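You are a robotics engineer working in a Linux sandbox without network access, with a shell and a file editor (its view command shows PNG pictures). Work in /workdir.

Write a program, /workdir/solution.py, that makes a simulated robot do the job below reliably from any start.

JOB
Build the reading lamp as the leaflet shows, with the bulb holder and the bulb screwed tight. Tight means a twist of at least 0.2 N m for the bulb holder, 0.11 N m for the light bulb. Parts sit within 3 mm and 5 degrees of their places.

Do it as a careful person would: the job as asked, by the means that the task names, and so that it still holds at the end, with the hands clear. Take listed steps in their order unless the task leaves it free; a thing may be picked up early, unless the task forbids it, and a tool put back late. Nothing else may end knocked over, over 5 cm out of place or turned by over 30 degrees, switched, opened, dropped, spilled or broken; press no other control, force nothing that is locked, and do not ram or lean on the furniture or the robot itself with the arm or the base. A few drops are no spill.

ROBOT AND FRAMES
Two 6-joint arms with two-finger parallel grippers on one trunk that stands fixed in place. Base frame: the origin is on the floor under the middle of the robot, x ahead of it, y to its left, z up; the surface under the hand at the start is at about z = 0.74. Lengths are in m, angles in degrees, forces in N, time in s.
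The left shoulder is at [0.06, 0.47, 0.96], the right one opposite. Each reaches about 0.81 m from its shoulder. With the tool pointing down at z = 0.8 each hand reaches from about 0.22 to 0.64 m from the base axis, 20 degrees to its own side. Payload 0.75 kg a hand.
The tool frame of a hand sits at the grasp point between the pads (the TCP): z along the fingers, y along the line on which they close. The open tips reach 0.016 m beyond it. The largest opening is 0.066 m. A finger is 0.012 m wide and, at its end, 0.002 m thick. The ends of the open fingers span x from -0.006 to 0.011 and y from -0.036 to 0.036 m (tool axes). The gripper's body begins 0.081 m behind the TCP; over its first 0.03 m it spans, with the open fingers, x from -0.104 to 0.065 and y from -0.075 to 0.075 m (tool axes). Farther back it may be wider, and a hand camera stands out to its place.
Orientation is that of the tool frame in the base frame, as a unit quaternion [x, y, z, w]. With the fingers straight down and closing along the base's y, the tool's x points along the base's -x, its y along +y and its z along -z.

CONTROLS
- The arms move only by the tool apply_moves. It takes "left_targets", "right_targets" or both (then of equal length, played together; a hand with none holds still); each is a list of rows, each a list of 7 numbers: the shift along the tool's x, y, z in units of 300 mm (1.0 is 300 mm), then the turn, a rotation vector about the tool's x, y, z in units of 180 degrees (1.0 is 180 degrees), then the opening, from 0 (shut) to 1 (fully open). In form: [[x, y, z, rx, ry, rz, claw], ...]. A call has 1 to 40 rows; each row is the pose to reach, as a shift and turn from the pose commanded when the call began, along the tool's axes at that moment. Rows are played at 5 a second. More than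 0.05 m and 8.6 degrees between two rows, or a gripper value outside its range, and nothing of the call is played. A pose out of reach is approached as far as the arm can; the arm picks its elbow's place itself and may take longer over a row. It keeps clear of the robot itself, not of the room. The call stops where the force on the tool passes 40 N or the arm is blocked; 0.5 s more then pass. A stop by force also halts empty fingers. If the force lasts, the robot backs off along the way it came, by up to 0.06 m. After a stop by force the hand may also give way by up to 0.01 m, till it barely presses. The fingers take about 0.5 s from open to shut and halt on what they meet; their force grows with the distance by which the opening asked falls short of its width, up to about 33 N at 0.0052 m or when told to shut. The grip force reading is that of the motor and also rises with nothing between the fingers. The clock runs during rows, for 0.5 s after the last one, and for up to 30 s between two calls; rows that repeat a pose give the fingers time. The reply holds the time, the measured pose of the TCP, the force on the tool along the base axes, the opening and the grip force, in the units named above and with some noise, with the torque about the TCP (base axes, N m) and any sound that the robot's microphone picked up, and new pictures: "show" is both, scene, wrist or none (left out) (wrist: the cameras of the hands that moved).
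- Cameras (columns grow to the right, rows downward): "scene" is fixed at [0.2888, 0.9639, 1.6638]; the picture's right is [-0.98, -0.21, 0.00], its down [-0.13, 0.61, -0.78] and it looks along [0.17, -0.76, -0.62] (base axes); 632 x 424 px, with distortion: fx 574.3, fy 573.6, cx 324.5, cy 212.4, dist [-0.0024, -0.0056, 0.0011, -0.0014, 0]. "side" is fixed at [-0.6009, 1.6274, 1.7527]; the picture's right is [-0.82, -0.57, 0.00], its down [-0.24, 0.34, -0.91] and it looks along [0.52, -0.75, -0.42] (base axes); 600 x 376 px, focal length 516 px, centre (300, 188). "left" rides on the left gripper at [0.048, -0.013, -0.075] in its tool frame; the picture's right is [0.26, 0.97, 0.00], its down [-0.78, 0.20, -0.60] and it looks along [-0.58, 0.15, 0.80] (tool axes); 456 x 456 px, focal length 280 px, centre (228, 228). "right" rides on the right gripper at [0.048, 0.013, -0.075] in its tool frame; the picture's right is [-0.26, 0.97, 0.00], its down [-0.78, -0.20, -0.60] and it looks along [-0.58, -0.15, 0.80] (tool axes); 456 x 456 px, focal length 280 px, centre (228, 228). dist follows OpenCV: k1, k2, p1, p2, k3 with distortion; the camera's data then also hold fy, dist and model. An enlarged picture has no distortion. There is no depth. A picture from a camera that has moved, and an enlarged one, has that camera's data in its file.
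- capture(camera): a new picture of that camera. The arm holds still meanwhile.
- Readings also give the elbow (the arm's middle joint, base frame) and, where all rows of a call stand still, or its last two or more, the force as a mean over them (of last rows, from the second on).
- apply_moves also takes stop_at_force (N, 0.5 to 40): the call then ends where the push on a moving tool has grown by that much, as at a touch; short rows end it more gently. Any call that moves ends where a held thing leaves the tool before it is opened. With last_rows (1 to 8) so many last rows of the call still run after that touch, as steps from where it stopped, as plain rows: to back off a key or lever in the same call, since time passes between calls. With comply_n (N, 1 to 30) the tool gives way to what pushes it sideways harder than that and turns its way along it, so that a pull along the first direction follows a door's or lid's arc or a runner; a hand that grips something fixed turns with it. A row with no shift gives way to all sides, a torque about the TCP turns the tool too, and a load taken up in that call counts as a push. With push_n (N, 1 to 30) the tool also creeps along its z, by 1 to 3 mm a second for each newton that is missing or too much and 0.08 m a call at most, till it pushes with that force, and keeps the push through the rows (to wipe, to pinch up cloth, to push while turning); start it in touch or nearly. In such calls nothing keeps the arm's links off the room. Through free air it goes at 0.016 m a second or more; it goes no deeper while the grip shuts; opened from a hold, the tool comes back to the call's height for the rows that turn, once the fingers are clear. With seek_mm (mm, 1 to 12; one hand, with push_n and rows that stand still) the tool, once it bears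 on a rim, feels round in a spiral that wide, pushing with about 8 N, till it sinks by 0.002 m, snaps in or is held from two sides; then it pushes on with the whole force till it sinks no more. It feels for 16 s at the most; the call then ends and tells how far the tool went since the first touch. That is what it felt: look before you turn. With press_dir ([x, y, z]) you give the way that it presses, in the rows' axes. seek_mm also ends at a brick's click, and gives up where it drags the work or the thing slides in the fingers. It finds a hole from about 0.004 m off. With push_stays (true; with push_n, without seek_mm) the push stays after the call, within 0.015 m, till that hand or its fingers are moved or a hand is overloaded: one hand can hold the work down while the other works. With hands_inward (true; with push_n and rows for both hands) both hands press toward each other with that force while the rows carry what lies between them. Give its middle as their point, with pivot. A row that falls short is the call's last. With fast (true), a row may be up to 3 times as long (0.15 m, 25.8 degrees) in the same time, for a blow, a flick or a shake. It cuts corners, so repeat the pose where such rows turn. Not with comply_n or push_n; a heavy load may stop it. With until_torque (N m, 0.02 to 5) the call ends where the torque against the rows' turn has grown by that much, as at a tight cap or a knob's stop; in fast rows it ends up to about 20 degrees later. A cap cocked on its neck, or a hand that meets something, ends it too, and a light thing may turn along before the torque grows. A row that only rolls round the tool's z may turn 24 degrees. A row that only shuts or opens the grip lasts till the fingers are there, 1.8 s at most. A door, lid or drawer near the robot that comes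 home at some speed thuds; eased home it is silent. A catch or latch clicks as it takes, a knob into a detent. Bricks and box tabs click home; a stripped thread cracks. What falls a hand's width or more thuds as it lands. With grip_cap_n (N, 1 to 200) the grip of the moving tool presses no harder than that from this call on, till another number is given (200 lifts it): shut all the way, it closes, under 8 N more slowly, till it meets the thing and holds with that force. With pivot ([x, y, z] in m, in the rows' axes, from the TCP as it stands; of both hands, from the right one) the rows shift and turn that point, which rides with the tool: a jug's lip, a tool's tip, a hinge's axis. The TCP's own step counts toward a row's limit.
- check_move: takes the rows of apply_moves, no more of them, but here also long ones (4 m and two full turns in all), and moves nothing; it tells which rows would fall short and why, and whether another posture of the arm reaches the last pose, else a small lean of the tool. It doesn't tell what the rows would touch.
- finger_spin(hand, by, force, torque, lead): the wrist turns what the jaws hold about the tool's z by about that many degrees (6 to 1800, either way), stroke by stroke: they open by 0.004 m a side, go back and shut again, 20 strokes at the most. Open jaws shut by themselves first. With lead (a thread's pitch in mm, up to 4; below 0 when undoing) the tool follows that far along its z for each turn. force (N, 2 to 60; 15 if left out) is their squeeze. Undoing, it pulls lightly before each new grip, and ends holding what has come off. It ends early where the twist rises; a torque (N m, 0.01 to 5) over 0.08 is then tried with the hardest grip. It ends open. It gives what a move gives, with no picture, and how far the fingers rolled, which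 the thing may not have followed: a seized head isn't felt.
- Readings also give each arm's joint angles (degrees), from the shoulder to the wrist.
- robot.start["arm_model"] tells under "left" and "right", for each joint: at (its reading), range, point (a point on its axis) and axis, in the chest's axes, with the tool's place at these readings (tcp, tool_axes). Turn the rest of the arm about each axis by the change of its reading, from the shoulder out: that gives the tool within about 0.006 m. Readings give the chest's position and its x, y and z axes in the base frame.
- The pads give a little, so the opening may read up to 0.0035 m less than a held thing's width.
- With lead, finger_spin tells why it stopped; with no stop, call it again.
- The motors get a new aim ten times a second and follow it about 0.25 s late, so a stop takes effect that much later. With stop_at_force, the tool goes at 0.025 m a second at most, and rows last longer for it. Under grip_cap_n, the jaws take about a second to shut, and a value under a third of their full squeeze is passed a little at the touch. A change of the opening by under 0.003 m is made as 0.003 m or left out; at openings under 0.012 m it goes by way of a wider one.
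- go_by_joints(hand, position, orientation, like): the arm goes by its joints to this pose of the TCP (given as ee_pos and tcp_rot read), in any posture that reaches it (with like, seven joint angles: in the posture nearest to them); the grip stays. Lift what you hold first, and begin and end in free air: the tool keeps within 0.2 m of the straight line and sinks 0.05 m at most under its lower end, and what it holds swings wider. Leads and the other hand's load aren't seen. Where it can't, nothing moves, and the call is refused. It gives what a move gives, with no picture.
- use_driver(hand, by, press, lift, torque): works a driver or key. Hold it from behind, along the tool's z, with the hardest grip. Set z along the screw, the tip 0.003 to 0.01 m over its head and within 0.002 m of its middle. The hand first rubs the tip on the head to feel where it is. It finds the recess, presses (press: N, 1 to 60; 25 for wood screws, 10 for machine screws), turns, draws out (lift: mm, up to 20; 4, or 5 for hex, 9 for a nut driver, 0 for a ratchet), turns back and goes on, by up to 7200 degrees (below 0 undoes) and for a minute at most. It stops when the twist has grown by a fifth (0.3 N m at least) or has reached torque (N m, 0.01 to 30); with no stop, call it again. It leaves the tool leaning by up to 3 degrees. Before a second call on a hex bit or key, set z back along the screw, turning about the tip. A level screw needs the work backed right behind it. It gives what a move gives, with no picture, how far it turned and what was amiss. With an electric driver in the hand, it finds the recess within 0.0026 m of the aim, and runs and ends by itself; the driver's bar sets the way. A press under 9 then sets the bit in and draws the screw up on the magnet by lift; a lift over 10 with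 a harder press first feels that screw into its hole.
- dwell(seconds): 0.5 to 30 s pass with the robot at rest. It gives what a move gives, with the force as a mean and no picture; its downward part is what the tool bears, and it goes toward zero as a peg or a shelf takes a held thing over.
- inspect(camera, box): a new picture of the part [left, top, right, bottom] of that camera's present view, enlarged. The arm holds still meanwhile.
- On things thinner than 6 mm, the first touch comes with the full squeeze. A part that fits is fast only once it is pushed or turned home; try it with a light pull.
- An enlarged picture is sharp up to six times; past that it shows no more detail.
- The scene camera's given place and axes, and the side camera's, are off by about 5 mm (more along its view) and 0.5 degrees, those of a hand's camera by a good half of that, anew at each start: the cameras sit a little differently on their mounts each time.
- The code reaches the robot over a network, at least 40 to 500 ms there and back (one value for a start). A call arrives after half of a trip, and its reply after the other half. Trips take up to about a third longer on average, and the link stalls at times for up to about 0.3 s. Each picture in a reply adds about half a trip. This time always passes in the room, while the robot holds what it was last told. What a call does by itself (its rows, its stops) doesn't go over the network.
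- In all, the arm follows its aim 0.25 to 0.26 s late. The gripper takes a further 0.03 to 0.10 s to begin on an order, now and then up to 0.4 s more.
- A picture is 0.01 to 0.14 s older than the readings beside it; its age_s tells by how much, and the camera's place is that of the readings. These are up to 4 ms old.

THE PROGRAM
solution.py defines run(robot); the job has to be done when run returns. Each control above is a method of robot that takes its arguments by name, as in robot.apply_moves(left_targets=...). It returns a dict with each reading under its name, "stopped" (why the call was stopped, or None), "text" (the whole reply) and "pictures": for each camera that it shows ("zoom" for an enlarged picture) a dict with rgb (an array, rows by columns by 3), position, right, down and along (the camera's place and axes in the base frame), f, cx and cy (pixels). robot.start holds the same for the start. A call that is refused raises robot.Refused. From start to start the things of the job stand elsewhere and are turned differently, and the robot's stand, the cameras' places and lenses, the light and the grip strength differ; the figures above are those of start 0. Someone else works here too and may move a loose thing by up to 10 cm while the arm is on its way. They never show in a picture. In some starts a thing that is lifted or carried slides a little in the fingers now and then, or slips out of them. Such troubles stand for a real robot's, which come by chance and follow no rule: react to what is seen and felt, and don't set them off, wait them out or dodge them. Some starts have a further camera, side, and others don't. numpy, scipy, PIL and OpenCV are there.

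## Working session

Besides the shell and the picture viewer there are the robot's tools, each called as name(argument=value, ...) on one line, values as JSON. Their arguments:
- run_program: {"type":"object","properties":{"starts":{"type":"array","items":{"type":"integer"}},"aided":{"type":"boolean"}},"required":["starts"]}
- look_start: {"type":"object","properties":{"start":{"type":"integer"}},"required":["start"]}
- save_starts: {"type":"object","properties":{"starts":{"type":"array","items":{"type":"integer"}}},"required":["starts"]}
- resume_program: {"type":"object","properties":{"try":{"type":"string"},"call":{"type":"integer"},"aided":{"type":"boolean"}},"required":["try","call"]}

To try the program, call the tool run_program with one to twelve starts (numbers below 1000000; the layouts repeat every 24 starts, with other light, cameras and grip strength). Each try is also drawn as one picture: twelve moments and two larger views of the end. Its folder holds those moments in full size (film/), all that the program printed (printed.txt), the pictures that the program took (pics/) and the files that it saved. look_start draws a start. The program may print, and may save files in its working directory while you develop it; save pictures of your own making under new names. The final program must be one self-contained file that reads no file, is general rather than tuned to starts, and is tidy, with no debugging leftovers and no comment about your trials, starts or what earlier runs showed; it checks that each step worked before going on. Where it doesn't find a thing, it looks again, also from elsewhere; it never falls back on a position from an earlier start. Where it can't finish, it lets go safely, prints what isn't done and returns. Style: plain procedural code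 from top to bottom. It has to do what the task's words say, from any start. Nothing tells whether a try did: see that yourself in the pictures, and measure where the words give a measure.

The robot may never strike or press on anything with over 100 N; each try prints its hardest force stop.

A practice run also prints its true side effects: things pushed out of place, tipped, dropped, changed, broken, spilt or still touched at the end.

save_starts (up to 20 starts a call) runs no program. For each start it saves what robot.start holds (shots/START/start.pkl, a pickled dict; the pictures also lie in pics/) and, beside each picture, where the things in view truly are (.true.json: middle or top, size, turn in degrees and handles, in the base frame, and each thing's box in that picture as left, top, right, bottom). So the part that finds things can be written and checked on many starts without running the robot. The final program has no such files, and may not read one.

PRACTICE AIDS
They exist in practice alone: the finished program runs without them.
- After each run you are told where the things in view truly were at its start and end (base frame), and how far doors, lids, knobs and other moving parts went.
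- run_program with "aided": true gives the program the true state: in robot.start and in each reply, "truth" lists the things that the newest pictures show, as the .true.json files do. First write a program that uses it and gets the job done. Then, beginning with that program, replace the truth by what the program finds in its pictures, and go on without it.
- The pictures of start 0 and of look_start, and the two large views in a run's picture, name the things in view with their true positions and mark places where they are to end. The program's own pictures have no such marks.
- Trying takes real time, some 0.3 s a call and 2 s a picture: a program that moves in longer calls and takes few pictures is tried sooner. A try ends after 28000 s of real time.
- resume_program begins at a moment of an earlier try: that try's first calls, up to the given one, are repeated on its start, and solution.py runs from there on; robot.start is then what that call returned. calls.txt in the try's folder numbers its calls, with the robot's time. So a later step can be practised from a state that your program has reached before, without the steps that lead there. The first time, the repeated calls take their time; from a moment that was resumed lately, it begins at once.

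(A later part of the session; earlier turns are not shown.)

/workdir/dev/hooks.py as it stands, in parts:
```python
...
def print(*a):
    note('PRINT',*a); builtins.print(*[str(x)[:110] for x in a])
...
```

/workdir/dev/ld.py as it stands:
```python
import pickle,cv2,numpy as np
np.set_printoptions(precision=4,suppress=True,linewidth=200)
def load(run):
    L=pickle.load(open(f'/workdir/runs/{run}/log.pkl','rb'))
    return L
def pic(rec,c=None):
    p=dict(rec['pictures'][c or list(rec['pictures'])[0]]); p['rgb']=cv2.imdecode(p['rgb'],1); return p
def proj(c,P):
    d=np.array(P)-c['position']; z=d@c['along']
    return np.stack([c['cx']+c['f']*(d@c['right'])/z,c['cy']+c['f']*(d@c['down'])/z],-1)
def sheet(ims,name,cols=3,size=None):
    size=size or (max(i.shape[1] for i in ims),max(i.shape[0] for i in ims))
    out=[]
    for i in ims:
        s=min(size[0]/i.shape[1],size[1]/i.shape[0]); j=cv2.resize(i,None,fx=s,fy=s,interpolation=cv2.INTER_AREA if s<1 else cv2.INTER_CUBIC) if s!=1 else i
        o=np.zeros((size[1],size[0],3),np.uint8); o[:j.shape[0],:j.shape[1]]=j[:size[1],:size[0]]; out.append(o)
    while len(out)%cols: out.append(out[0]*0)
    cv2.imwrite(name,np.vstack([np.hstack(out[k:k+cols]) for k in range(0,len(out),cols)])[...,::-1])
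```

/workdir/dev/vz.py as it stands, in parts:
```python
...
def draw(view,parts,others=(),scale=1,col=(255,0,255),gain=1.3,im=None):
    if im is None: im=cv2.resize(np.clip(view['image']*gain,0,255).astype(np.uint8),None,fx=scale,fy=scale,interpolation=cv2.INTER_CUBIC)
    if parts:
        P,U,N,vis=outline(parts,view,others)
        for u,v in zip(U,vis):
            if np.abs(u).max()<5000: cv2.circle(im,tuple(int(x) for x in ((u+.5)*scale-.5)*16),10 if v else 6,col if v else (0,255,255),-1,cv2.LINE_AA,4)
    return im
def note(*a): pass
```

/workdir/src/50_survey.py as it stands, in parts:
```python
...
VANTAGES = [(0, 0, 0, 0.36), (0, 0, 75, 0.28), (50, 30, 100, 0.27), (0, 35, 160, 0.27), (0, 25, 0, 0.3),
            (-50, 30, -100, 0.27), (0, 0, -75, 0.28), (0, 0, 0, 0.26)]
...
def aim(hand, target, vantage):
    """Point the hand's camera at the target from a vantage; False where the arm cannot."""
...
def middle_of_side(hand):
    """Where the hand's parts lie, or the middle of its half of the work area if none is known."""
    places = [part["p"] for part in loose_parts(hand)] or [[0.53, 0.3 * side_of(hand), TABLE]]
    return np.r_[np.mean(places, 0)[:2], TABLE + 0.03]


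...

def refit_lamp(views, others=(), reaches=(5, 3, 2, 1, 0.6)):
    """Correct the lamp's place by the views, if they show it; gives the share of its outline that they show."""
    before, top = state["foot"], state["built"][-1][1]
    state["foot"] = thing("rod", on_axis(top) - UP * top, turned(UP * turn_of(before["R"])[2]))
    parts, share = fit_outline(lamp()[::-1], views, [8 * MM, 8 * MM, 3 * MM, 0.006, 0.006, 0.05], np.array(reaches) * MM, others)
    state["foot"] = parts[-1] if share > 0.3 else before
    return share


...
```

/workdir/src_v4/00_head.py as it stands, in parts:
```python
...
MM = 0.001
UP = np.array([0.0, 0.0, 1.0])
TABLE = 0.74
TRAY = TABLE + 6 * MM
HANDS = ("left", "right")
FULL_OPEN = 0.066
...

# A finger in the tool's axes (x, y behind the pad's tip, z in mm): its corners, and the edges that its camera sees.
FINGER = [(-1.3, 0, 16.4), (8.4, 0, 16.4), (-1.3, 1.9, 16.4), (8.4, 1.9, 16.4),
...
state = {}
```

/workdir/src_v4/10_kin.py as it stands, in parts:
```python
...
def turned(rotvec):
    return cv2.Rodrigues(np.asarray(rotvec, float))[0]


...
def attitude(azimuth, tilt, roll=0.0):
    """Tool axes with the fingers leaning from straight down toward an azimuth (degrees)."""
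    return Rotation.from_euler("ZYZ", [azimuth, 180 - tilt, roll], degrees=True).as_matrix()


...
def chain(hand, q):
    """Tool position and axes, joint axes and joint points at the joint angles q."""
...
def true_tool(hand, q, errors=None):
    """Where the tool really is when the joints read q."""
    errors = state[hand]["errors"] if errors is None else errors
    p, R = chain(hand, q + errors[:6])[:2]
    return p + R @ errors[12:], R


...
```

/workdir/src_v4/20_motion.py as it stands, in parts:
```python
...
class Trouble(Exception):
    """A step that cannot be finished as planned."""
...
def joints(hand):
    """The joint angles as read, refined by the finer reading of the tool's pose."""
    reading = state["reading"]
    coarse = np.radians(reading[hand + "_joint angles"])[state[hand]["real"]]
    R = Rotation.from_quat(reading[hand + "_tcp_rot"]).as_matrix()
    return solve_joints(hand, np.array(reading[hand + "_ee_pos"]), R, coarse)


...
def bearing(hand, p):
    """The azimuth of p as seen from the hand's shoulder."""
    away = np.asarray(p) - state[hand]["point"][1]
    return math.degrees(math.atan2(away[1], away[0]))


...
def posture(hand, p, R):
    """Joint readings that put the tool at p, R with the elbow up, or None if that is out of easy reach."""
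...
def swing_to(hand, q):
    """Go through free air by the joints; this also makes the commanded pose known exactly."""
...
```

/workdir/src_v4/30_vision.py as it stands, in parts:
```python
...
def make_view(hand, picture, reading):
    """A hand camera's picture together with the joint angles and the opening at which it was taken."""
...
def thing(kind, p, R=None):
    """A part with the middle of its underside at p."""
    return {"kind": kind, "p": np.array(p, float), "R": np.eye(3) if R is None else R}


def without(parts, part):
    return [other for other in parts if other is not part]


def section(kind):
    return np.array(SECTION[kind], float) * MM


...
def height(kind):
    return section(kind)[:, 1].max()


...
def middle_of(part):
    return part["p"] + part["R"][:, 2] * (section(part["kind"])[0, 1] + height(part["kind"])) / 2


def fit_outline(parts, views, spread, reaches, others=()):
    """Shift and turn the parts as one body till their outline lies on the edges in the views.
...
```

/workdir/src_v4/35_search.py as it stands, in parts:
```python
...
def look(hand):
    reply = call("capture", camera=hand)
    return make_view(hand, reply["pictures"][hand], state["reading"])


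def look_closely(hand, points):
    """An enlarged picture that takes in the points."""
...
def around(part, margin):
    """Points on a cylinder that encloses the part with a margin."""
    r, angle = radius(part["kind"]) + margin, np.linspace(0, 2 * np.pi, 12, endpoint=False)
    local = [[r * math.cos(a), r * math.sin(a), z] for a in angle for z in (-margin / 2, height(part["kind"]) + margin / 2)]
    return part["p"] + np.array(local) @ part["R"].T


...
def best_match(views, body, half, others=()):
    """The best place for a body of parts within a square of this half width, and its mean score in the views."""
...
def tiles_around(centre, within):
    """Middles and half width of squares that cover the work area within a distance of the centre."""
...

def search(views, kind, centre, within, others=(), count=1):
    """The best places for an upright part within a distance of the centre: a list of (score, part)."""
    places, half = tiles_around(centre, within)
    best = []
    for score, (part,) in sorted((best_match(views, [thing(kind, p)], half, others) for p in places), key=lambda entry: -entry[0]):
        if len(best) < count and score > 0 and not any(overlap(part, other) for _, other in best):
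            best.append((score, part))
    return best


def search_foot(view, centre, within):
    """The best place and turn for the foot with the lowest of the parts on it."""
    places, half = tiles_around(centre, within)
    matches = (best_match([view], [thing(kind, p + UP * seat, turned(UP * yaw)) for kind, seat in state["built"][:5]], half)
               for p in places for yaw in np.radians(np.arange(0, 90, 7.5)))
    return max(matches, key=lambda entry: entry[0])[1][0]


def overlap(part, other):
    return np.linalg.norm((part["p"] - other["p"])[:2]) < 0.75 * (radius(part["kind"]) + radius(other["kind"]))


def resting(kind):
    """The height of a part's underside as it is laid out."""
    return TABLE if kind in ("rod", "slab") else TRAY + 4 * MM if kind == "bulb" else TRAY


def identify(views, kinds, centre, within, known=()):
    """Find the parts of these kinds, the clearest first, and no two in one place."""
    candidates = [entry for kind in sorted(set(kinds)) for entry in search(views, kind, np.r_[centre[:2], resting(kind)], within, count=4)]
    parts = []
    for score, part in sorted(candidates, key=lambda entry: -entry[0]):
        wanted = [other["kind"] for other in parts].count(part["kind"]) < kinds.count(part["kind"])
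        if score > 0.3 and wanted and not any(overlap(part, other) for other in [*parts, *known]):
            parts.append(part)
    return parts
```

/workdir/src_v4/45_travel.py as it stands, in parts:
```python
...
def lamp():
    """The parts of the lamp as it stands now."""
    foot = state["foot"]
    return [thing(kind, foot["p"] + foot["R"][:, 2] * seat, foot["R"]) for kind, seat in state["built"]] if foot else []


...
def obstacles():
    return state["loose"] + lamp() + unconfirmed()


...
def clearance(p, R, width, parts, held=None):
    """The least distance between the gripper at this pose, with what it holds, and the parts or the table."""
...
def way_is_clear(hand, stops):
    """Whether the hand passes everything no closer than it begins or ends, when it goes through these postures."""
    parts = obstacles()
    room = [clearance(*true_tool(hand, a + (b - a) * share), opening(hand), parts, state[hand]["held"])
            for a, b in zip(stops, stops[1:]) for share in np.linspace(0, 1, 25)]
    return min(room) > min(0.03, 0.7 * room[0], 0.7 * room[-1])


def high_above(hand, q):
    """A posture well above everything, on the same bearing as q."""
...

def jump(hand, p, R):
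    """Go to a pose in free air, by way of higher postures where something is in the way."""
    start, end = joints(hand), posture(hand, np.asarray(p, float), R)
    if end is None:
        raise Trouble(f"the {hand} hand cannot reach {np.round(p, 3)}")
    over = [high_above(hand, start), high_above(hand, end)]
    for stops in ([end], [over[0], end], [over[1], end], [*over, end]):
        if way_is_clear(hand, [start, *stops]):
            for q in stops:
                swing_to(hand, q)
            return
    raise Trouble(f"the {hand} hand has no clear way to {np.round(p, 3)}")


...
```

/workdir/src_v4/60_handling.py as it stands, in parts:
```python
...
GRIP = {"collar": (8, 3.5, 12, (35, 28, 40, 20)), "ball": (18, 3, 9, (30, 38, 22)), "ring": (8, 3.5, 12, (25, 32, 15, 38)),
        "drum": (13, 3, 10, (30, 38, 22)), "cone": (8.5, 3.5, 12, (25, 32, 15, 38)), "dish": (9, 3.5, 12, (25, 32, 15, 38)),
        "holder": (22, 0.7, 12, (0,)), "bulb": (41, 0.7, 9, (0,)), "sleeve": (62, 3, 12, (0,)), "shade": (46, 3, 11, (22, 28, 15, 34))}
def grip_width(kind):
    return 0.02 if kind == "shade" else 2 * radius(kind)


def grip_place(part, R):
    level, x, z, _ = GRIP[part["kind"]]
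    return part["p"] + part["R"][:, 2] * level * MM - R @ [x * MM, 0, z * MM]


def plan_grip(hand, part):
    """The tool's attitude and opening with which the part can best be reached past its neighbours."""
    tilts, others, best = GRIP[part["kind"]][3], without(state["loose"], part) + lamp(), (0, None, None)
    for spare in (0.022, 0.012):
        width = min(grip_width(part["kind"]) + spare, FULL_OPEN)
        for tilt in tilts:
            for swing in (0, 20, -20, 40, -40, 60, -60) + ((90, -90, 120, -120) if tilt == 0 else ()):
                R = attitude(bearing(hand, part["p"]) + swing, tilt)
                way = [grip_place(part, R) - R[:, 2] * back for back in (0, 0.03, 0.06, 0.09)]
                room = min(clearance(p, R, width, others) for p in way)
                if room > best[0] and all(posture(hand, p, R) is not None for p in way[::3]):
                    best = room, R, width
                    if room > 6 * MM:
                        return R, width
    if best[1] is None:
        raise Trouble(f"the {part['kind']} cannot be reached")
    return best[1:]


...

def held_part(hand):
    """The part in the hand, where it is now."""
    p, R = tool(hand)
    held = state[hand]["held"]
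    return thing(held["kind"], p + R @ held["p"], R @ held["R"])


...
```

View /workdir/dev/a.png

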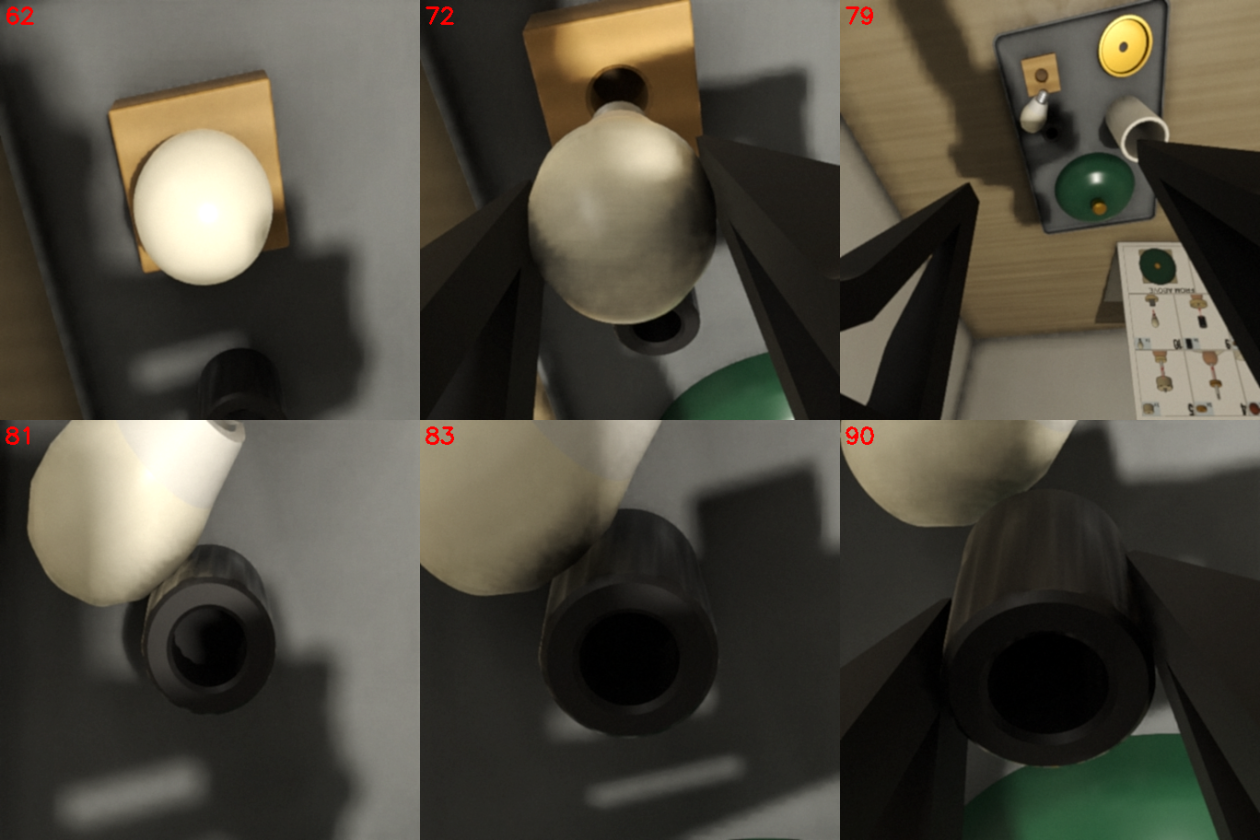

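```bash
cd /workdir/dev; cat o1.txt | grep -c OK; grep BAD o1.txt; python3 - <<'E'
from vz import *
for run in ('032_start14','032_start20','032_start22'):
    L=load(run); 
    last=None
    for r in L:
        if r['tag']!='apply_moves' or 'state' not in r: continue
        for h in HANDS:
            q=r[h+'_joint angles']
            if abs(q[5])<16 and r['state'].get(h) and (last is None or abs(q[5]-last)>2):
                hd=r['state'][h]['held']; last=q[5]
                print(run,r['n'],h,hd and hd['kind'],r[h+'_ee_pos'],q)
E
grep -h "held .* tilt" ../runs/032_*/notes.txt ../runs/029_*/notes.txt | python3 -c "
import sys,re,numpy as np,collections
d=collections.defaultdict(list);s=collections.defaultdict(list)
for l in sys.stdin:
    m=re.search(r'held (\w+) ([\d.]+) .*tilt \[(.*)\]',l); d[m[1]].append(np.linalg.norm([float(x) for x in m[3].split()])); s[m[1]].append(float(m[2]))
for k in d: print(k,len(d[k]),np.sort(d[k])[-6:].round(1),'share',np.sort(s[k])[:6].round(2),np.median(s[k]).round(2))
"
```

```text
18
032_start14 42 right None [0.5681, -0.0356, 0.793] [40.7, 52.8, 0.0, 80.6, 1.8, -15.0, 1.2]
032_start14 62 left None [0.5446, 0.1825, 0.7974] [30.7, 36.8, 0.0, 96.8, -0.3, 10.0, 2.2]
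032_start14 73 left collar [0.5602, 0.1731, 0.7962] [30.7, 39.5, 0.0, 91.3, 0.0, 13.1, 1.7]
032_start14 127 left None [0.4608, 0.1664, 0.7798] [37.2, 32.6, 0.0, 105.2, -0.7, 15.6, 2.8]
032_start14 238 left None [0.4442, 0.2611, 0.8046] [28.7, 20.9, 0.0, 120.9, -1.0, 11.6, 2.9]
032_start14 242 left None [0.458, 0.2515, 0.7693] [28.7, 28.4, 0.0, 117.3, 0.6, 7.6, 1.3]
032_start14 249 left cone [0.4574, 0.2532, 0.7976] [28.6, 23.8, 0.0, 117.4, -0.1, 12.2, 2.0]
032_start14 275 right None [0.4428, -0.3135, 0.7954] [21.9, 20.2, 0.0, 123.0, 3.0, 15.0, -0.2]
032_start14 278 right None [0.4507, -0.3094, 0.7766] [22.0, 24.3, 0.0, 121.2, 3.6, 12.6, -1.2]
032_start20 44 right None [0.5739, -0.0289, 0.7977] [40.7, 53.6, 0.0, 78.4, 0.6, -14.5, 3.2]
032_start20 65 left None [0.5306, 0.2091, 0.7952] [29.0, 33.8, 0.0, 103.0, 1.1, 7.6, -1.3]
032_start20 71 left collar [0.5479, 0.2004, 0.7968] [29.0, 36.1, 0.0, 97.7, -1.4, 10.8, 1.6]
032_start20 124 left None [0.4358, 0.2104, 0.7989] [34.4, 24.3, 0.0, 115.5, 2.4, 14.8, -2.7]
032_start20 128 left None [0.4452, 0.2043, 0.7783] [34.4, 28.7, 0.0, 113.2, 2.0, 12.6, -2.0]
032_start20 218 left None [0.4366, 0.2991, 0.8024] [24.2, 18.5, 0.0, 125.7, 2.1, 10.3, -2.2]
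032_start20 223 left None [0.452, 0.292, 0.7659] [24.3, 26.5, 0.0, 121.9, 1.7, 6.1, -1.6]
032_start20 227 left cone [0.4529, 0.2907, 0.7972] [24.1, 21.5, 0.0, 121.6, 4.8, 11.4, -5.3]
032_start20 255 right None [0.4509, -0.3381, 0.7634] [18.6, 25.4, 0.0, 123.9, 0.6, 8.2, 3.1]
032_start20 260 right dish [0.4519, -0.3367, 0.7944] [18.6, 20.2, 0.0, 123.7, 1.5, 13.3, 2.2]
032_start22 62 left None [0.5339, 0.1934, 0.7946] [30.2, 35.4, 0.0, 99.2, 1.2, 11.0, 1.7]
032_start22 132 left None [0.4492, 0.2047, 0.7764] [34.1, 29.6, 0.0, 111.1, 1.8, 15.3, 0.7]
032_start22 222 left None [0.4706, 0.2903, 0.7665] [23.4, 28.5, 0.0, 116.8, 3.0, 10.6, -0.4]
032_start22 224 left cone [0.4713, 0.2905, 0.7959] [23.4, 24.0, 0.0, 116.6, 1.4, 15.2, 1.3]
032_start22 246 right None [0.4391, -0.3388, 0.7998] [19.0, 17.4, 0.0, 128.4, 1.2, 8.6, -2.0]
032_start22 249 right None [0.4463, -0.335, 0.7825] [19.2, 21.4, 0.0, 126.7, 0.3, 6.5, -0.8]
032_start22 253 right None [0.4537, -0.333, 0.7694] [19.1, 24.5, 0.0, 125.3, 2.4, 4.4, -2.8]
032_start22 255 right dish [0.4533, -0.3328, 0.798] [19.0, 19.6, 0.0, 125.1, 2.9, 9.7, -3.3]
collar 93 [1.6 1.6 1.7 1.8 1.9 2.2] share [0.61 0.64 0.64 0.67 0.68 0.69] 0.78
ball 88 [3.4 3.4 3.8 5.1 5.8 7.3] share [0.59 0.61 0.61 0.62 0.62 0.62] 0.7
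ring 176 [1.8 1.9 1.9 2.  2.1 2.2] share [0.83 0.84 0.84 0.84 0.85 0.86] 0.92
drum 94 [ 2.4  2.6  2.7  2.8  7.6 18.5] share [0.58 0.6  0.61 0.63 0.65 0.66] 0.74
cone 88 [0.8 0.9 0.9 1.1 1.2 1.3] share [0.7  0.73 0.73 0.73 0.74 0.74] 0.79
dish 97 [1.8 1.9 1.9 2.  2.1 3. ] share [0.38 0.38 0.39 0.41 0.41 0.41] 0.47
holder 91 [3.1 3.2 3.6 5.5 5.9 9.1] share [0.56 0.57 0.58 0.58 0.6  0.6 ] 0.68
bulb 76 [2.3 2.3 2.4 2.6 3.5 5. ] share [0.69 0.71 0.71 0.71 0.71 0.71] 0.78
sleeve 73 [1.2 1.3 1.3 1.5 1.5 1.6] share [0.59 0.6  0.6  0.61 0.62 0.62] 0.67
shade 54 [1.2 1.2 1.3 1.4 1.6 1.7] share [0.51 0.54 0.54 0.55 0.55 0.56] 0.61
```

```bash
cd /workdir/dev; python3 - <<'E'
from vz import *
L=load('034_start17'); r=L[-1]; state['solids']={}; state.update(r['state']); state['reading']=r
hand='right'; to=np.array([0.42,-0.17,0.776+0.11]); R=attitude(bearing(hand,to),62)
end=posture(hand,to,R); hi=high_above(hand,end); q=joints(hand)
print(np.degrees([q,hi,end]).round())
for s in np.linspace(0,1,6): print(true_tool(hand,q+(hi-q)*s)[0], chain(hand,q+(hi-q)*s)[3][[2,4]].ravel())
L2=load('034_start17'); r=[x for x in L2 if x['n']==92][0]; state['reading']=r; q=joints(hand)
for stops in ([end],[high_above(hand,q),end],[hi,end],[high_above(hand,q),hi,end]): print(way_is_clear(hand,[q,*stops]))
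for s in np.linspace(0,1,9): 
    p,R=true_tool(hand,q+(end-q)*s); print(p,clearance(p,R,.025,obstacles(),state[hand]['held']))
E
cat o1.txt | grep -c OK; grep BAD o1.txt
```

```text
[[  7.  18.  56.  -0. 106. -15.]
 [ 40. -11. 111.   1.  18.   4.]
 [ 40.  15. 133.  -0. -30.   5.]]
[ 0.4889 -0.4134  1.1102] [ 0.2071 -0.4506  1.2272  0.4934 -0.4131  1.3085]
[ 0.5005 -0.36    1.1018] [ 0.1768 -0.4409  1.241   0.463  -0.3702  1.2961]
[ 0.5001 -0.3054  1.0993] [ 0.1453 -0.4382  1.2518  0.4254 -0.3346  1.2803]
[ 0.4865 -0.253   1.1022] [ 0.1142 -0.4424  1.2596  0.3822 -0.3075  1.2613]
[ 0.4595 -0.2066  1.1095] [ 0.085  -0.4534  1.2642  0.3352 -0.2899  1.2391]
[ 0.42 -0.17  1.12] [ 0.059  -0.4705  1.2657  0.2867 -0.2822  1.214 ]
False
True
True
True
[ 0.5333 -0.4078  0.9512] 0.09841364361544298
[ 0.5413 -0.3721  0.9271] 0.058956077311875334
[ 0.5429 -0.3359  0.9073] 0.03028984990111373
[ 0.538  -0.3003  0.892 ] 0.014544480662691622
[ 0.5265 -0.2664  0.8814] 0.014221446633809854
[ 0.5085 -0.2354  0.8756] 0.039476293225474086
[ 0.4843 -0.2082  0.8745] 0.06423453049930014
[ 0.4546 -0.1861  0.878 ] 0.0913675229568689
[ 0.42  -0.17   0.886] 0.07194924631248988
20
```

```bash
cd /workdir; python3 - <<'E'
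def sub(p,a,b):
    s=open(p).read(); assert s.count(a)==1,(p,a,s.count(a)); open(p,'w').write(s.replace(a,b))

# ---- travel by posture
sub('src/45_travel.py','''def jump(hand, p, R):
    """Go to a pose in free air, by way of higher postures where something is in the way."""
    start, end = joints(hand), posture(hand, np.asarray(p, float), R)
    if end is None:
        raise Trouble(f"the {hand} hand cannot reach {np.round(p, 3)}")
    over = [high_above(hand, start), high_above(hand, end)]
    for stops in ([end], [over[0], end], [over[1], end], [*over, end]):
        if way_is_clear(hand, [start, *stops]):
            for q in stops:
                swing_to(hand, q)
            return
    raise Trouble(f"the {hand} hand has no clear way to {np.round(p, 3)}")
''','''def travel(hand, end):
    """Go to a posture in free air, by way of higher ones where something is in the way."""
    start = joints(hand)
    over = [high_above(hand, start), high_above(hand, end)]
    for stops in ([end], [over[0], end], [over[1], end], [*over, end]):
        if way_is_clear(hand, [start, *stops]):
            for q in stops:
                swing_to(hand, q)
            return
    raise Trouble(f"the {hand} hand has no clear way")


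def jump(hand, p, R):
    end = posture(hand, p, R)
    if end is None:
        raise Trouble(f"the {hand} hand cannot reach {np.round(p, 3)}")
    travel(hand, end)
''')

# ---- fallen parts
sub('src/35_search.py','''def identify(views''','''def resting_poses(kind, p):
    """The ways in which a part may have come to rest over p: upright, or fallen over toward any side."""
    poses = [thing(kind, np.r_[p[:2], resting(kind)])]
    for tilt in FALLEN.get(kind, ()):
        for azimuth in range(0, 360, 20):
            part = thing(kind, np.zeros(3), Rotation.from_euler("ZY", [azimuth, tilt], degrees=True).as_matrix())
            lowest = (section(kind) @ part["R"][2, [0, 2]]).min()
            poses.append(thing(kind, np.r_[p[:2] - middle_of(part)[:2], TRAY - 2 * MM - lowest], part["R"]))
    return poses


def upright(part):
    return part["R"][2, 2] > 0.9


def identify(views''')
sub('src/00_head.py','''# A finger in the tool's axes''','''# The tilts at which parts lie when they have fallen over (degrees).
FALLEN = {"ball": (50, 70, 90), "drum": (90,), "cone": (90, 118), "holder": (90,), "bulb": (78, 102), "sleeve": (90,)}

# A finger in the tool's axes''')
sub('src/50_survey.py','''def refit_lamp(views''','''def fit_loose(part, views, half, others):
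    """The share of its outline that the views show, and the part, where it fits best within a square of this half width."""
    lean = 1e-5 if upright(part) else 0.15
    _, found = best_match(views[-1:], [part], half, others)
    (found,), share = fit_outline(found, views, [4 * MM] * 3 + [lean] * 3, np.array([4, 2.5, 1.5, 1, 0.6]) * MM, others)
    return share, found


def find_lost(hand, part):
    """Look for a part that has left the fingers or its place, however it may lie, and then study it from two sides."""
    kind, others = part["kind"], without(state["loose"], part) + lamp()
    for vantage in VANTAGES[::-1]:
        for centre in (np.r_[part["p"][:2], TABLE + 0.03], middle_of_side(hand)):
            if not aim(hand, centre, vantage):
                continue
            view, (places, half) = look(hand), tiles_around(centre, 0.2)
            matches = [best_match([view], [pose], half, others) for p in places for pose in resting_poses(kind, p)]
            score, (found,) = max((entry for entry in matches if not any(overlap(entry[1][0], other) for other in others)), key=lambda entry: entry[0])
            note("lost", kind, score, found["p"], found["R"][:, 2])
            if score < 0.3:
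                continue
            views = []
            for side in VANTAGES[::-1]:
                if len(views) < 2 and aim(hand, middle_of(found), side):
                    views.append(look_closely(hand, around(found, 0.025)))
            share, found = max((fit_loose(pose, views, 0.015, others) for pose in resting_poses(kind, middle_of(found))), key=lambda fit: fit[0])
            note("studied", kind, share, found["p"], found["R"][:, 2])
            if share > 0.45:
                return part.update(found)
    raise Trouble(f"the {kind} cannot be found")


def refit_lamp(views''')
E
grep -n "def find_lost" -A3 src/50_survey.py | head; cat > dev/t41.py <<'E'
from vz import *
import time
L={r['n']:r for r in load('034_start17')}; state['solids']={}
r=L[79]; state.update(r['state']); state['reading']=r; hand='right'
v=make_view(hand,pic(r),r); part=[p for p in state['loose'] if p['kind']=='bulb'][0]; others=without(state['loose'],part)+lamp()
t=time.time(); places,half=tiles_around(np.array([.467,-.414,.77]),.2)
m=[best_match([v],[pose],half,others) for p in places for pose in resting_poses('bulb',p)]
m.sort(key=lambda e:-e[0]); print(time.time()-t,len(m))
for s,(f,) in m[:12]: print(round(s,2),middle_of(f),f['R'][:,2],any(overlap(f,o) for o in others))
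print([ (round(s,2),f['p']) for s,(f,) in m if upright(f)][:3])
im=draw(v,m[0][1],scale=2); cv2.imwrite('a.png',im[...,::-1])
E
cd dev; python3 t41.py
```

```text
76:def find_lost(hand, part):
77-    """Look for a part that has left the fingers or its place, however it may lie, and then study it from two sides."""
78-    kind, others = part["kind"], without(state["loose"], part) + lamp()
79-    for vantage in VANTAGES[::-1]:
27.18757438659668 2553
0.59 [ 0.5027 -0.4283  0.7795] [0. 0. 1.] False
0.44 [ 0.5224 -0.4354  0.7581] [-0.9192  0.3345  0.2079] False
0.39 [ 0.4224 -0.4765  0.7581] [0.9781 0.     0.2079] False
0.38 [ 0.5045 -0.4265  0.7625] [ 0.7493 -0.6287 -0.2079] False
0.38 [ 0.5545 -0.3069  0.7795] [0. 0. 1.] True
0.37 [ 0.4224 -0.4819  0.7581] [0.9192 0.3345 0.2079] False
0.37 [ 0.5224 -0.4319  0.7581] [-0.9781  0.      0.2079] False
0.36 [ 0.4313 -0.4694  0.7795] [0. 0. 1.] False
0.35 [ 0.5206 -0.439   0.7581] [-0.7493  0.6287  0.2079] False
0.34 [ 0.5188 -0.4372  0.7581] [-0.7493  0.6287  0.2079] False
0.34 [ 0.6652 -0.4765  0.7581] [-0.9781  0.      0.2079] False
0.33 [ 0.4224 -0.4729  0.7581] [ 0.9192 -0.3345  0.2079] False
[(0.59, array([ 0.5027, -0.4283,  0.75  ])), (0.38, array([ 0.5545, -0.3069,  0.75  ])), (0.36, array([ 0.4313, -0.4694,  0.75  ]))]
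```

View /workdir/dev/a.png

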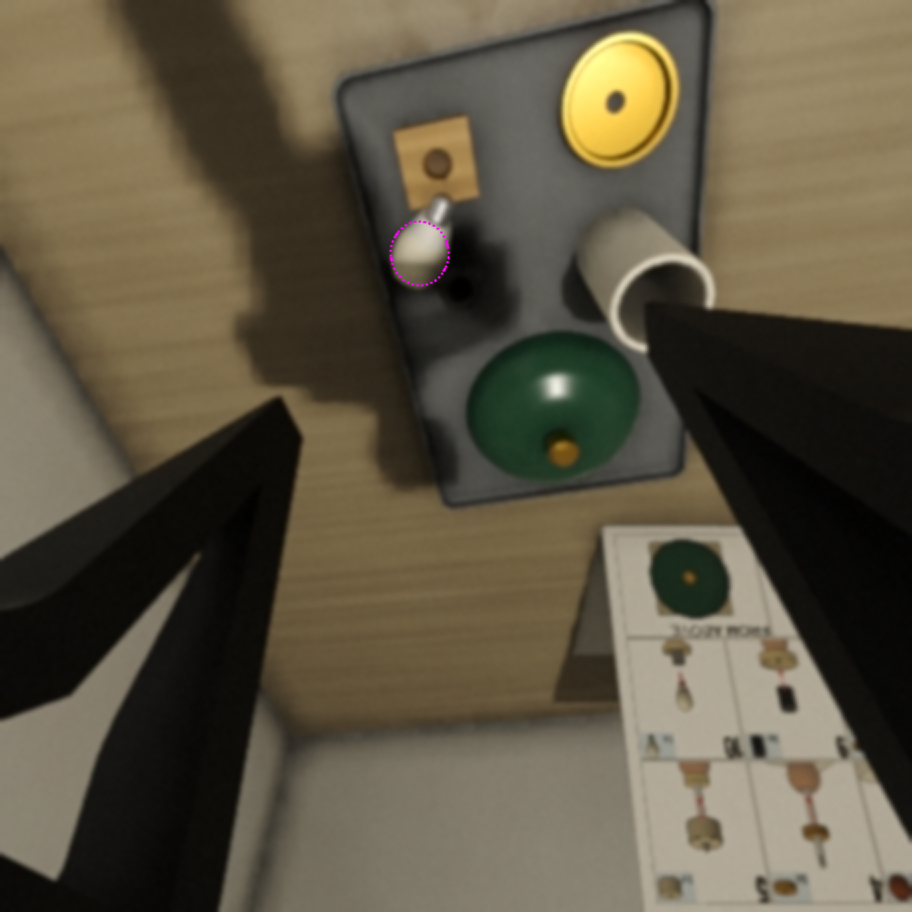

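```bash
cd /workdir; grep -h " refit " runs/032_*/notes.txt runs/029_*/notes.txt | grep -v "start19" | python3 -c "
import sys,re,numpy as np,collections
d=collections.defaultdict(list)
for l in sys.stdin:
    m=re.search(r'refit (\w+) ([\d.]+) ([\d.]+)',l); d[m[1]].append((float(m[3]),float(m[2])))
for k in d: print(k,len(d[k]),[(round(a,2),round(b,2)) for a,b in sorted(d[k])[:5]], 'minscore',np.sort([b for a,b in d[k]])[:4].round(2))
"
python3 - <<'E'
def sub(p,a,b):
    s=open(p).read(); assert s.count(a)==1,(p,a,s.count(a)); open(p,'w').write(s.replace(a,b))
def between(p,a,b,new):
    s=open(p).read(); i=s.index(a); j=s.index(b,i); open(p,'w').write(s[:i]+new+s[j:])

between('src/35_search.py','def search(views','def search_foot','''def search(views, kind, centre, within, count=1, fallen=False):
    """The best places for a part within a distance of the centre, upright or also fallen over: a list of (score, part)."""
    places, half = tiles_around(centre, within)
    poses = [pose for p in places for pose in (resting_poses(kind, p)[::2] if fallen else [thing(kind, p)])]
    best = []
    for score, (part,) in sorted((best_match(views, [pose], half) for pose in poses), key=lambda entry: -entry[0]):
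        if len(best) < count and score > 0 and not any(overlap(part, other) for _, other in best):
            best.append((score, part))
    return best


''')
sub('src/35_search.py','''np.linalg.norm((part["p"] - other["p"])[:2]) < 0.75''','''np.linalg.norm((middle_of(part) - middle_of(other))[:2]) < 0.75''')
between('src/50_survey.py','def fit_loose(','def refit_lamp','''def fit_loose(part, views, half, others):
    """The share of its outline that the views show, and the part, where it fits best within a square of this half width."""
    lean = 1e-5 if upright(part) else 0.15
    score, found = best_match(views, [part], half, others)
    (found,), share = fit_outline(found, views, [4 * MM] * 3 + [lean] * 3, np.array([4, 2.5, 1.5, 1, 0.6]) * MM, others)
    return share if score > 0.15 else 0.0, found


def study(hand, kind, p, others):
    """Look closely at a place from two sides; gives the part in the pose that it has there, or None."""
    views = []
    for vantage in VANTAGES[::-1]:
        if len(views) < 2 and aim(hand, p, vantage):
            views.append(look_closely(hand, around(thing(kind, p - UP * height(kind) / 2), 0.045)))
    fits = [fit_loose(pose, views, 0.025, others) for pose in resting_poses(kind, p)] if views else [(0.0, None)]
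    note("studied", kind, [(round(a, 2), b["R"][:, 2].round(2)) for a, b in sorted(fits, key=lambda fit: -fit[0])[:4]], fits[0][0])
    share, found = max(fits, key=lambda fit: fit[0])
    return found if share > 0.45 else None


def find_lost(hand, part):
    """Look for a part that has left the fingers or its place, from one place after another, however it may lie."""
    others = without(state["loose"], part) + lamp()
    for vantage in VANTAGES:
        for centre in (np.r_[part["p"][:2], TABLE + 0.03], middle_of_side(hand)):
            if not aim(hand, centre, vantage):
                continue
            for score, guess in search([look(hand)], part["kind"], centre, 0.2, count=3, fallen=True):
                note("lost", score, guess["p"], guess["R"][:, 2])
                if score > 0.3 and not any(overlap(guess, other) for other in others):
                    found = study(hand, part["kind"], middle_of(guess), others)
                    if found:
                        return part.update(found)
    raise Trouble(f"the {part['kind']} cannot be found")


''')

between('src/60_handling.py','def plan_grip','def held_part','''def grip_attitudes(hand, part):
    """The tool's attitudes in which the part may be taken, the best first."""
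    axis = part["R"][:, 2]
    if not upright(part):
        azimuth = math.degrees(math.atan2(axis[1], axis[0]))
        return [turned(axis * math.radians(side)) @ attitude(azimuth + swing, tilt)
                for swing in (0, 10, -10) for side in (0, 15, -15) for tilt in (-25, -12, 0, 15, 30)]
    return [attitude(bearing(hand, part["p"]) + swing, tilt) for tilt in GRIP[part["kind"]][3]
            for swing in (0, 20, -20, 40, -40, 60, -60) + ((90, -90, 120, -120) if tilt == 0 else ())]


def plan_grip(hand, part):
    """The tool's attitude and opening with which the part can best be reached past its neighbours, with the wrist bent."""
    others, best = without(state["loose"], part) + lamp(), (0, None, None)
    for spare in (0.022, 0.012):
        width = min(grip_width(part["kind"]) + spare, FULL_OPEN)
        for R in grip_attitudes(hand, part):
            way = [grip_place(part, R) - R[:, 2] * back for back in (0, 0.03, 0.06, 0.09)]
            room = min(clearance(p, R, width, others) for p in way)
            if room > best[0] and all(q is not None and q[4] > 0.06 for q in (posture(hand, p, R) for p in way[::3])):
                best = room, R, width
                if room > 6 * MM:
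                    return R, width
    if best[1] is None:
        raise Trouble(f"the {part['kind']} cannot be reached")
    return best[1:]


def refit_loose(part, views):
    """Correct a loose part's place by close views."""
    share, found = fit_loose(part, views, 12 * MM, without(state["loose"], part))
    note("refit", part["kind"], 1.0, share, found["p"], found["p"] - part["p"], found["R"][:, 2])
    if share < 0.35:
        raise Trouble(f"the {part['kind']} is no longer where it was seen")
    part.update(found)


''')
E
sed -n 60,135p src/60_handling.py
```

```text
collar 52 [(0.51, 0.02), (0.52, 0.02), (0.58, 0.72), (0.61, 0.77), (0.61, 0.72)] minscore [0.02 0.02 0.72 0.72]
ball 57 [(0.2, 0.54), (0.23, 0.52), (0.23, 0.51), (0.24, 0.54), (0.25, 0.51)] minscore [0.5  0.51 0.51 0.52]
ring 90 [(0.63, 0.77), (0.66, 0.79), (0.69, 0.8), (0.7, 0.78), (0.71, 0.77)] minscore [0.76 0.76 0.77 0.77]
drum 46 [(0.54, 0.56), (0.59, 0.66), (0.62, 0.56), (0.62, 0.53), (0.63, 0.53)] minscore [0.52 0.53 0.53 0.55]
cone 44 [(0.56, 0.63), (0.59, 0.66), (0.61, 0.73), (0.62, 0.7), (0.63, 0.7)] minscore [0.63 0.64 0.66 0.66]
dish 50 [(0.17, 0.03), (0.38, 0.58), (0.39, 0.58), (0.4, 0.58), (0.45, 0.59)] minscore [0.03 0.53 0.56 0.56]
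holder 46 [(0.56, 0.5), (0.58, 0.46), (0.59, 0.48), (0.62, 0.51), (0.62, 0.47)] minscore [0.24 0.24 0.25 0.25]
bulb 38 [(0.66, 0.8), (0.74, 0.82), (0.74, 0.83), (0.75, 0.83), (0.79, 0.87)] minscore [0.58 0.61 0.66 0.68]
sleeve 40 [(0.16, 0.09), (0.42, 0.67), (0.46, 0.52), (0.47, 0.49), (0.49, 0.55)] minscore [0.09 0.49 0.51 0.51]
shade 36 [(0.53, 0.52), (0.55, 0.57), (0.56, 0.51), (0.57, 0.54), (0.59, 0.5)] minscore [0.5  0.51 0.51 0.52]
    held = state[hand]["held"]
    return thing(held["kind"], p + R @ held["p"], R @ held["R"])


def hold(hand, part):
    p, R = tool(hand)
    state[hand]["held"] = thing(part["kind"], R.T @ (part["p"] - p), R.T @ part["R"])


def holding(hand):
    return abs(opening(hand) + 1.5 * MM - grip_width(state[hand]["held"]["kind"])) < 4.5 * MM


def check_hold(hand):
    if not holding(hand):
        raise Trouble(f"the {state[hand]['held']['kind']} is not in the fingers")


def refit_held(hand, view):
    """Measure how the part lies in the fingers; where it is not clearly as before, see whether it has slid or swung."""
    check_hold(hand)
    before, (p, R) = held_part(hand), tool(hand)
    guesses = [moved(before, p, R @ [x * MM, 0, z * MM], R[:, 1] * swing) for x in (0, -5, 5) for z in (0, -5, 5) for swing in (0, -0.3, 0.3)]
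    found, share = before, 0.0
    for guess in guesses:
        (fitted,), fit = fit_outline([guess], [view], [3 * MM] * 3 + [0.06] * 3, np.array([5, 3, 2, 1.2, 0.8, 0.5, 0.4]) * MM)
        if fit > share + 0.05:
            found, share = fitted, fit
        if share > 0.6:
            break
    note("held", found["kind"], share, found["p"] - before["p"], "tilt", np.degrees(found["R"][:2, 2]), opening(hand))
    if share < 0.3:
        raise Trouble(f"the {found['kind']} is not seen in the fingers")
    hold(hand, found)


def pick(hand, part):
    """Take a loose part up, measuring its place on the way down and again in the fingers."""
    R, width = plan_grip(hand, part)
    stands_out = height(part["kind"]) - GRIP[part["kind"]][0] * MM
    jump(hand, grip_place(part, R) - R[:, 2] * 0.09 + UP * 0.03, R)
    views = [look_closely(hand, around(part, 0.02))]
    refit_loose(part, views)
    glide(hand, grip_place(part, R) - R[:, 2] * max(0.035, stands_out + 0.02), R)
    views.append(look_closely(hand, around(part, 0.012)))
    refit_loose(part, views)
    set_opening(hand, width)
    settle(hand, grip_place(part, R) - R[:, 2] * (stands_out + 0.01), R, 1.2 * MM, 3 * MM)
    settle(hand, grip_place(part, R), R, 0.7 * MM, MM)
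    set_opening(hand, 0)
    hold(hand, part)
    state[hand]["taken_at"] = tool(hand)
    state["loose"] = without(state["loose"], part)
    check_hold(hand)
    glide(hand, tool(hand)[0] + UP * 0.03)
    refit_held(hand, look_closely(hand, around(held_part(hand), 0.008)))


def let_go(hand):
    """Open the fingers and draw them back."""
    state[hand]["held"] = None
    set_opening(hand, FULL_OPEN)
    p, R = tool(hand)
    glide(hand, p - R[:, 2] * 0.03)


def put_down(hand):
    """Set the held part back where it was taken."""
    p, R = state[hand]["taken_at"]
    jump(hand, p + UP * 0.11, R)
    settle(hand, p + UP * 0.025, R, MM, 3 * MM)
    glide(hand, p, R, step=0.005)
    state["loose"].append(thing(state[hand]["held"]["kind"], held_part(hand)["p"]))
    let_go(hand)
    rise(hand, 0.93)
```

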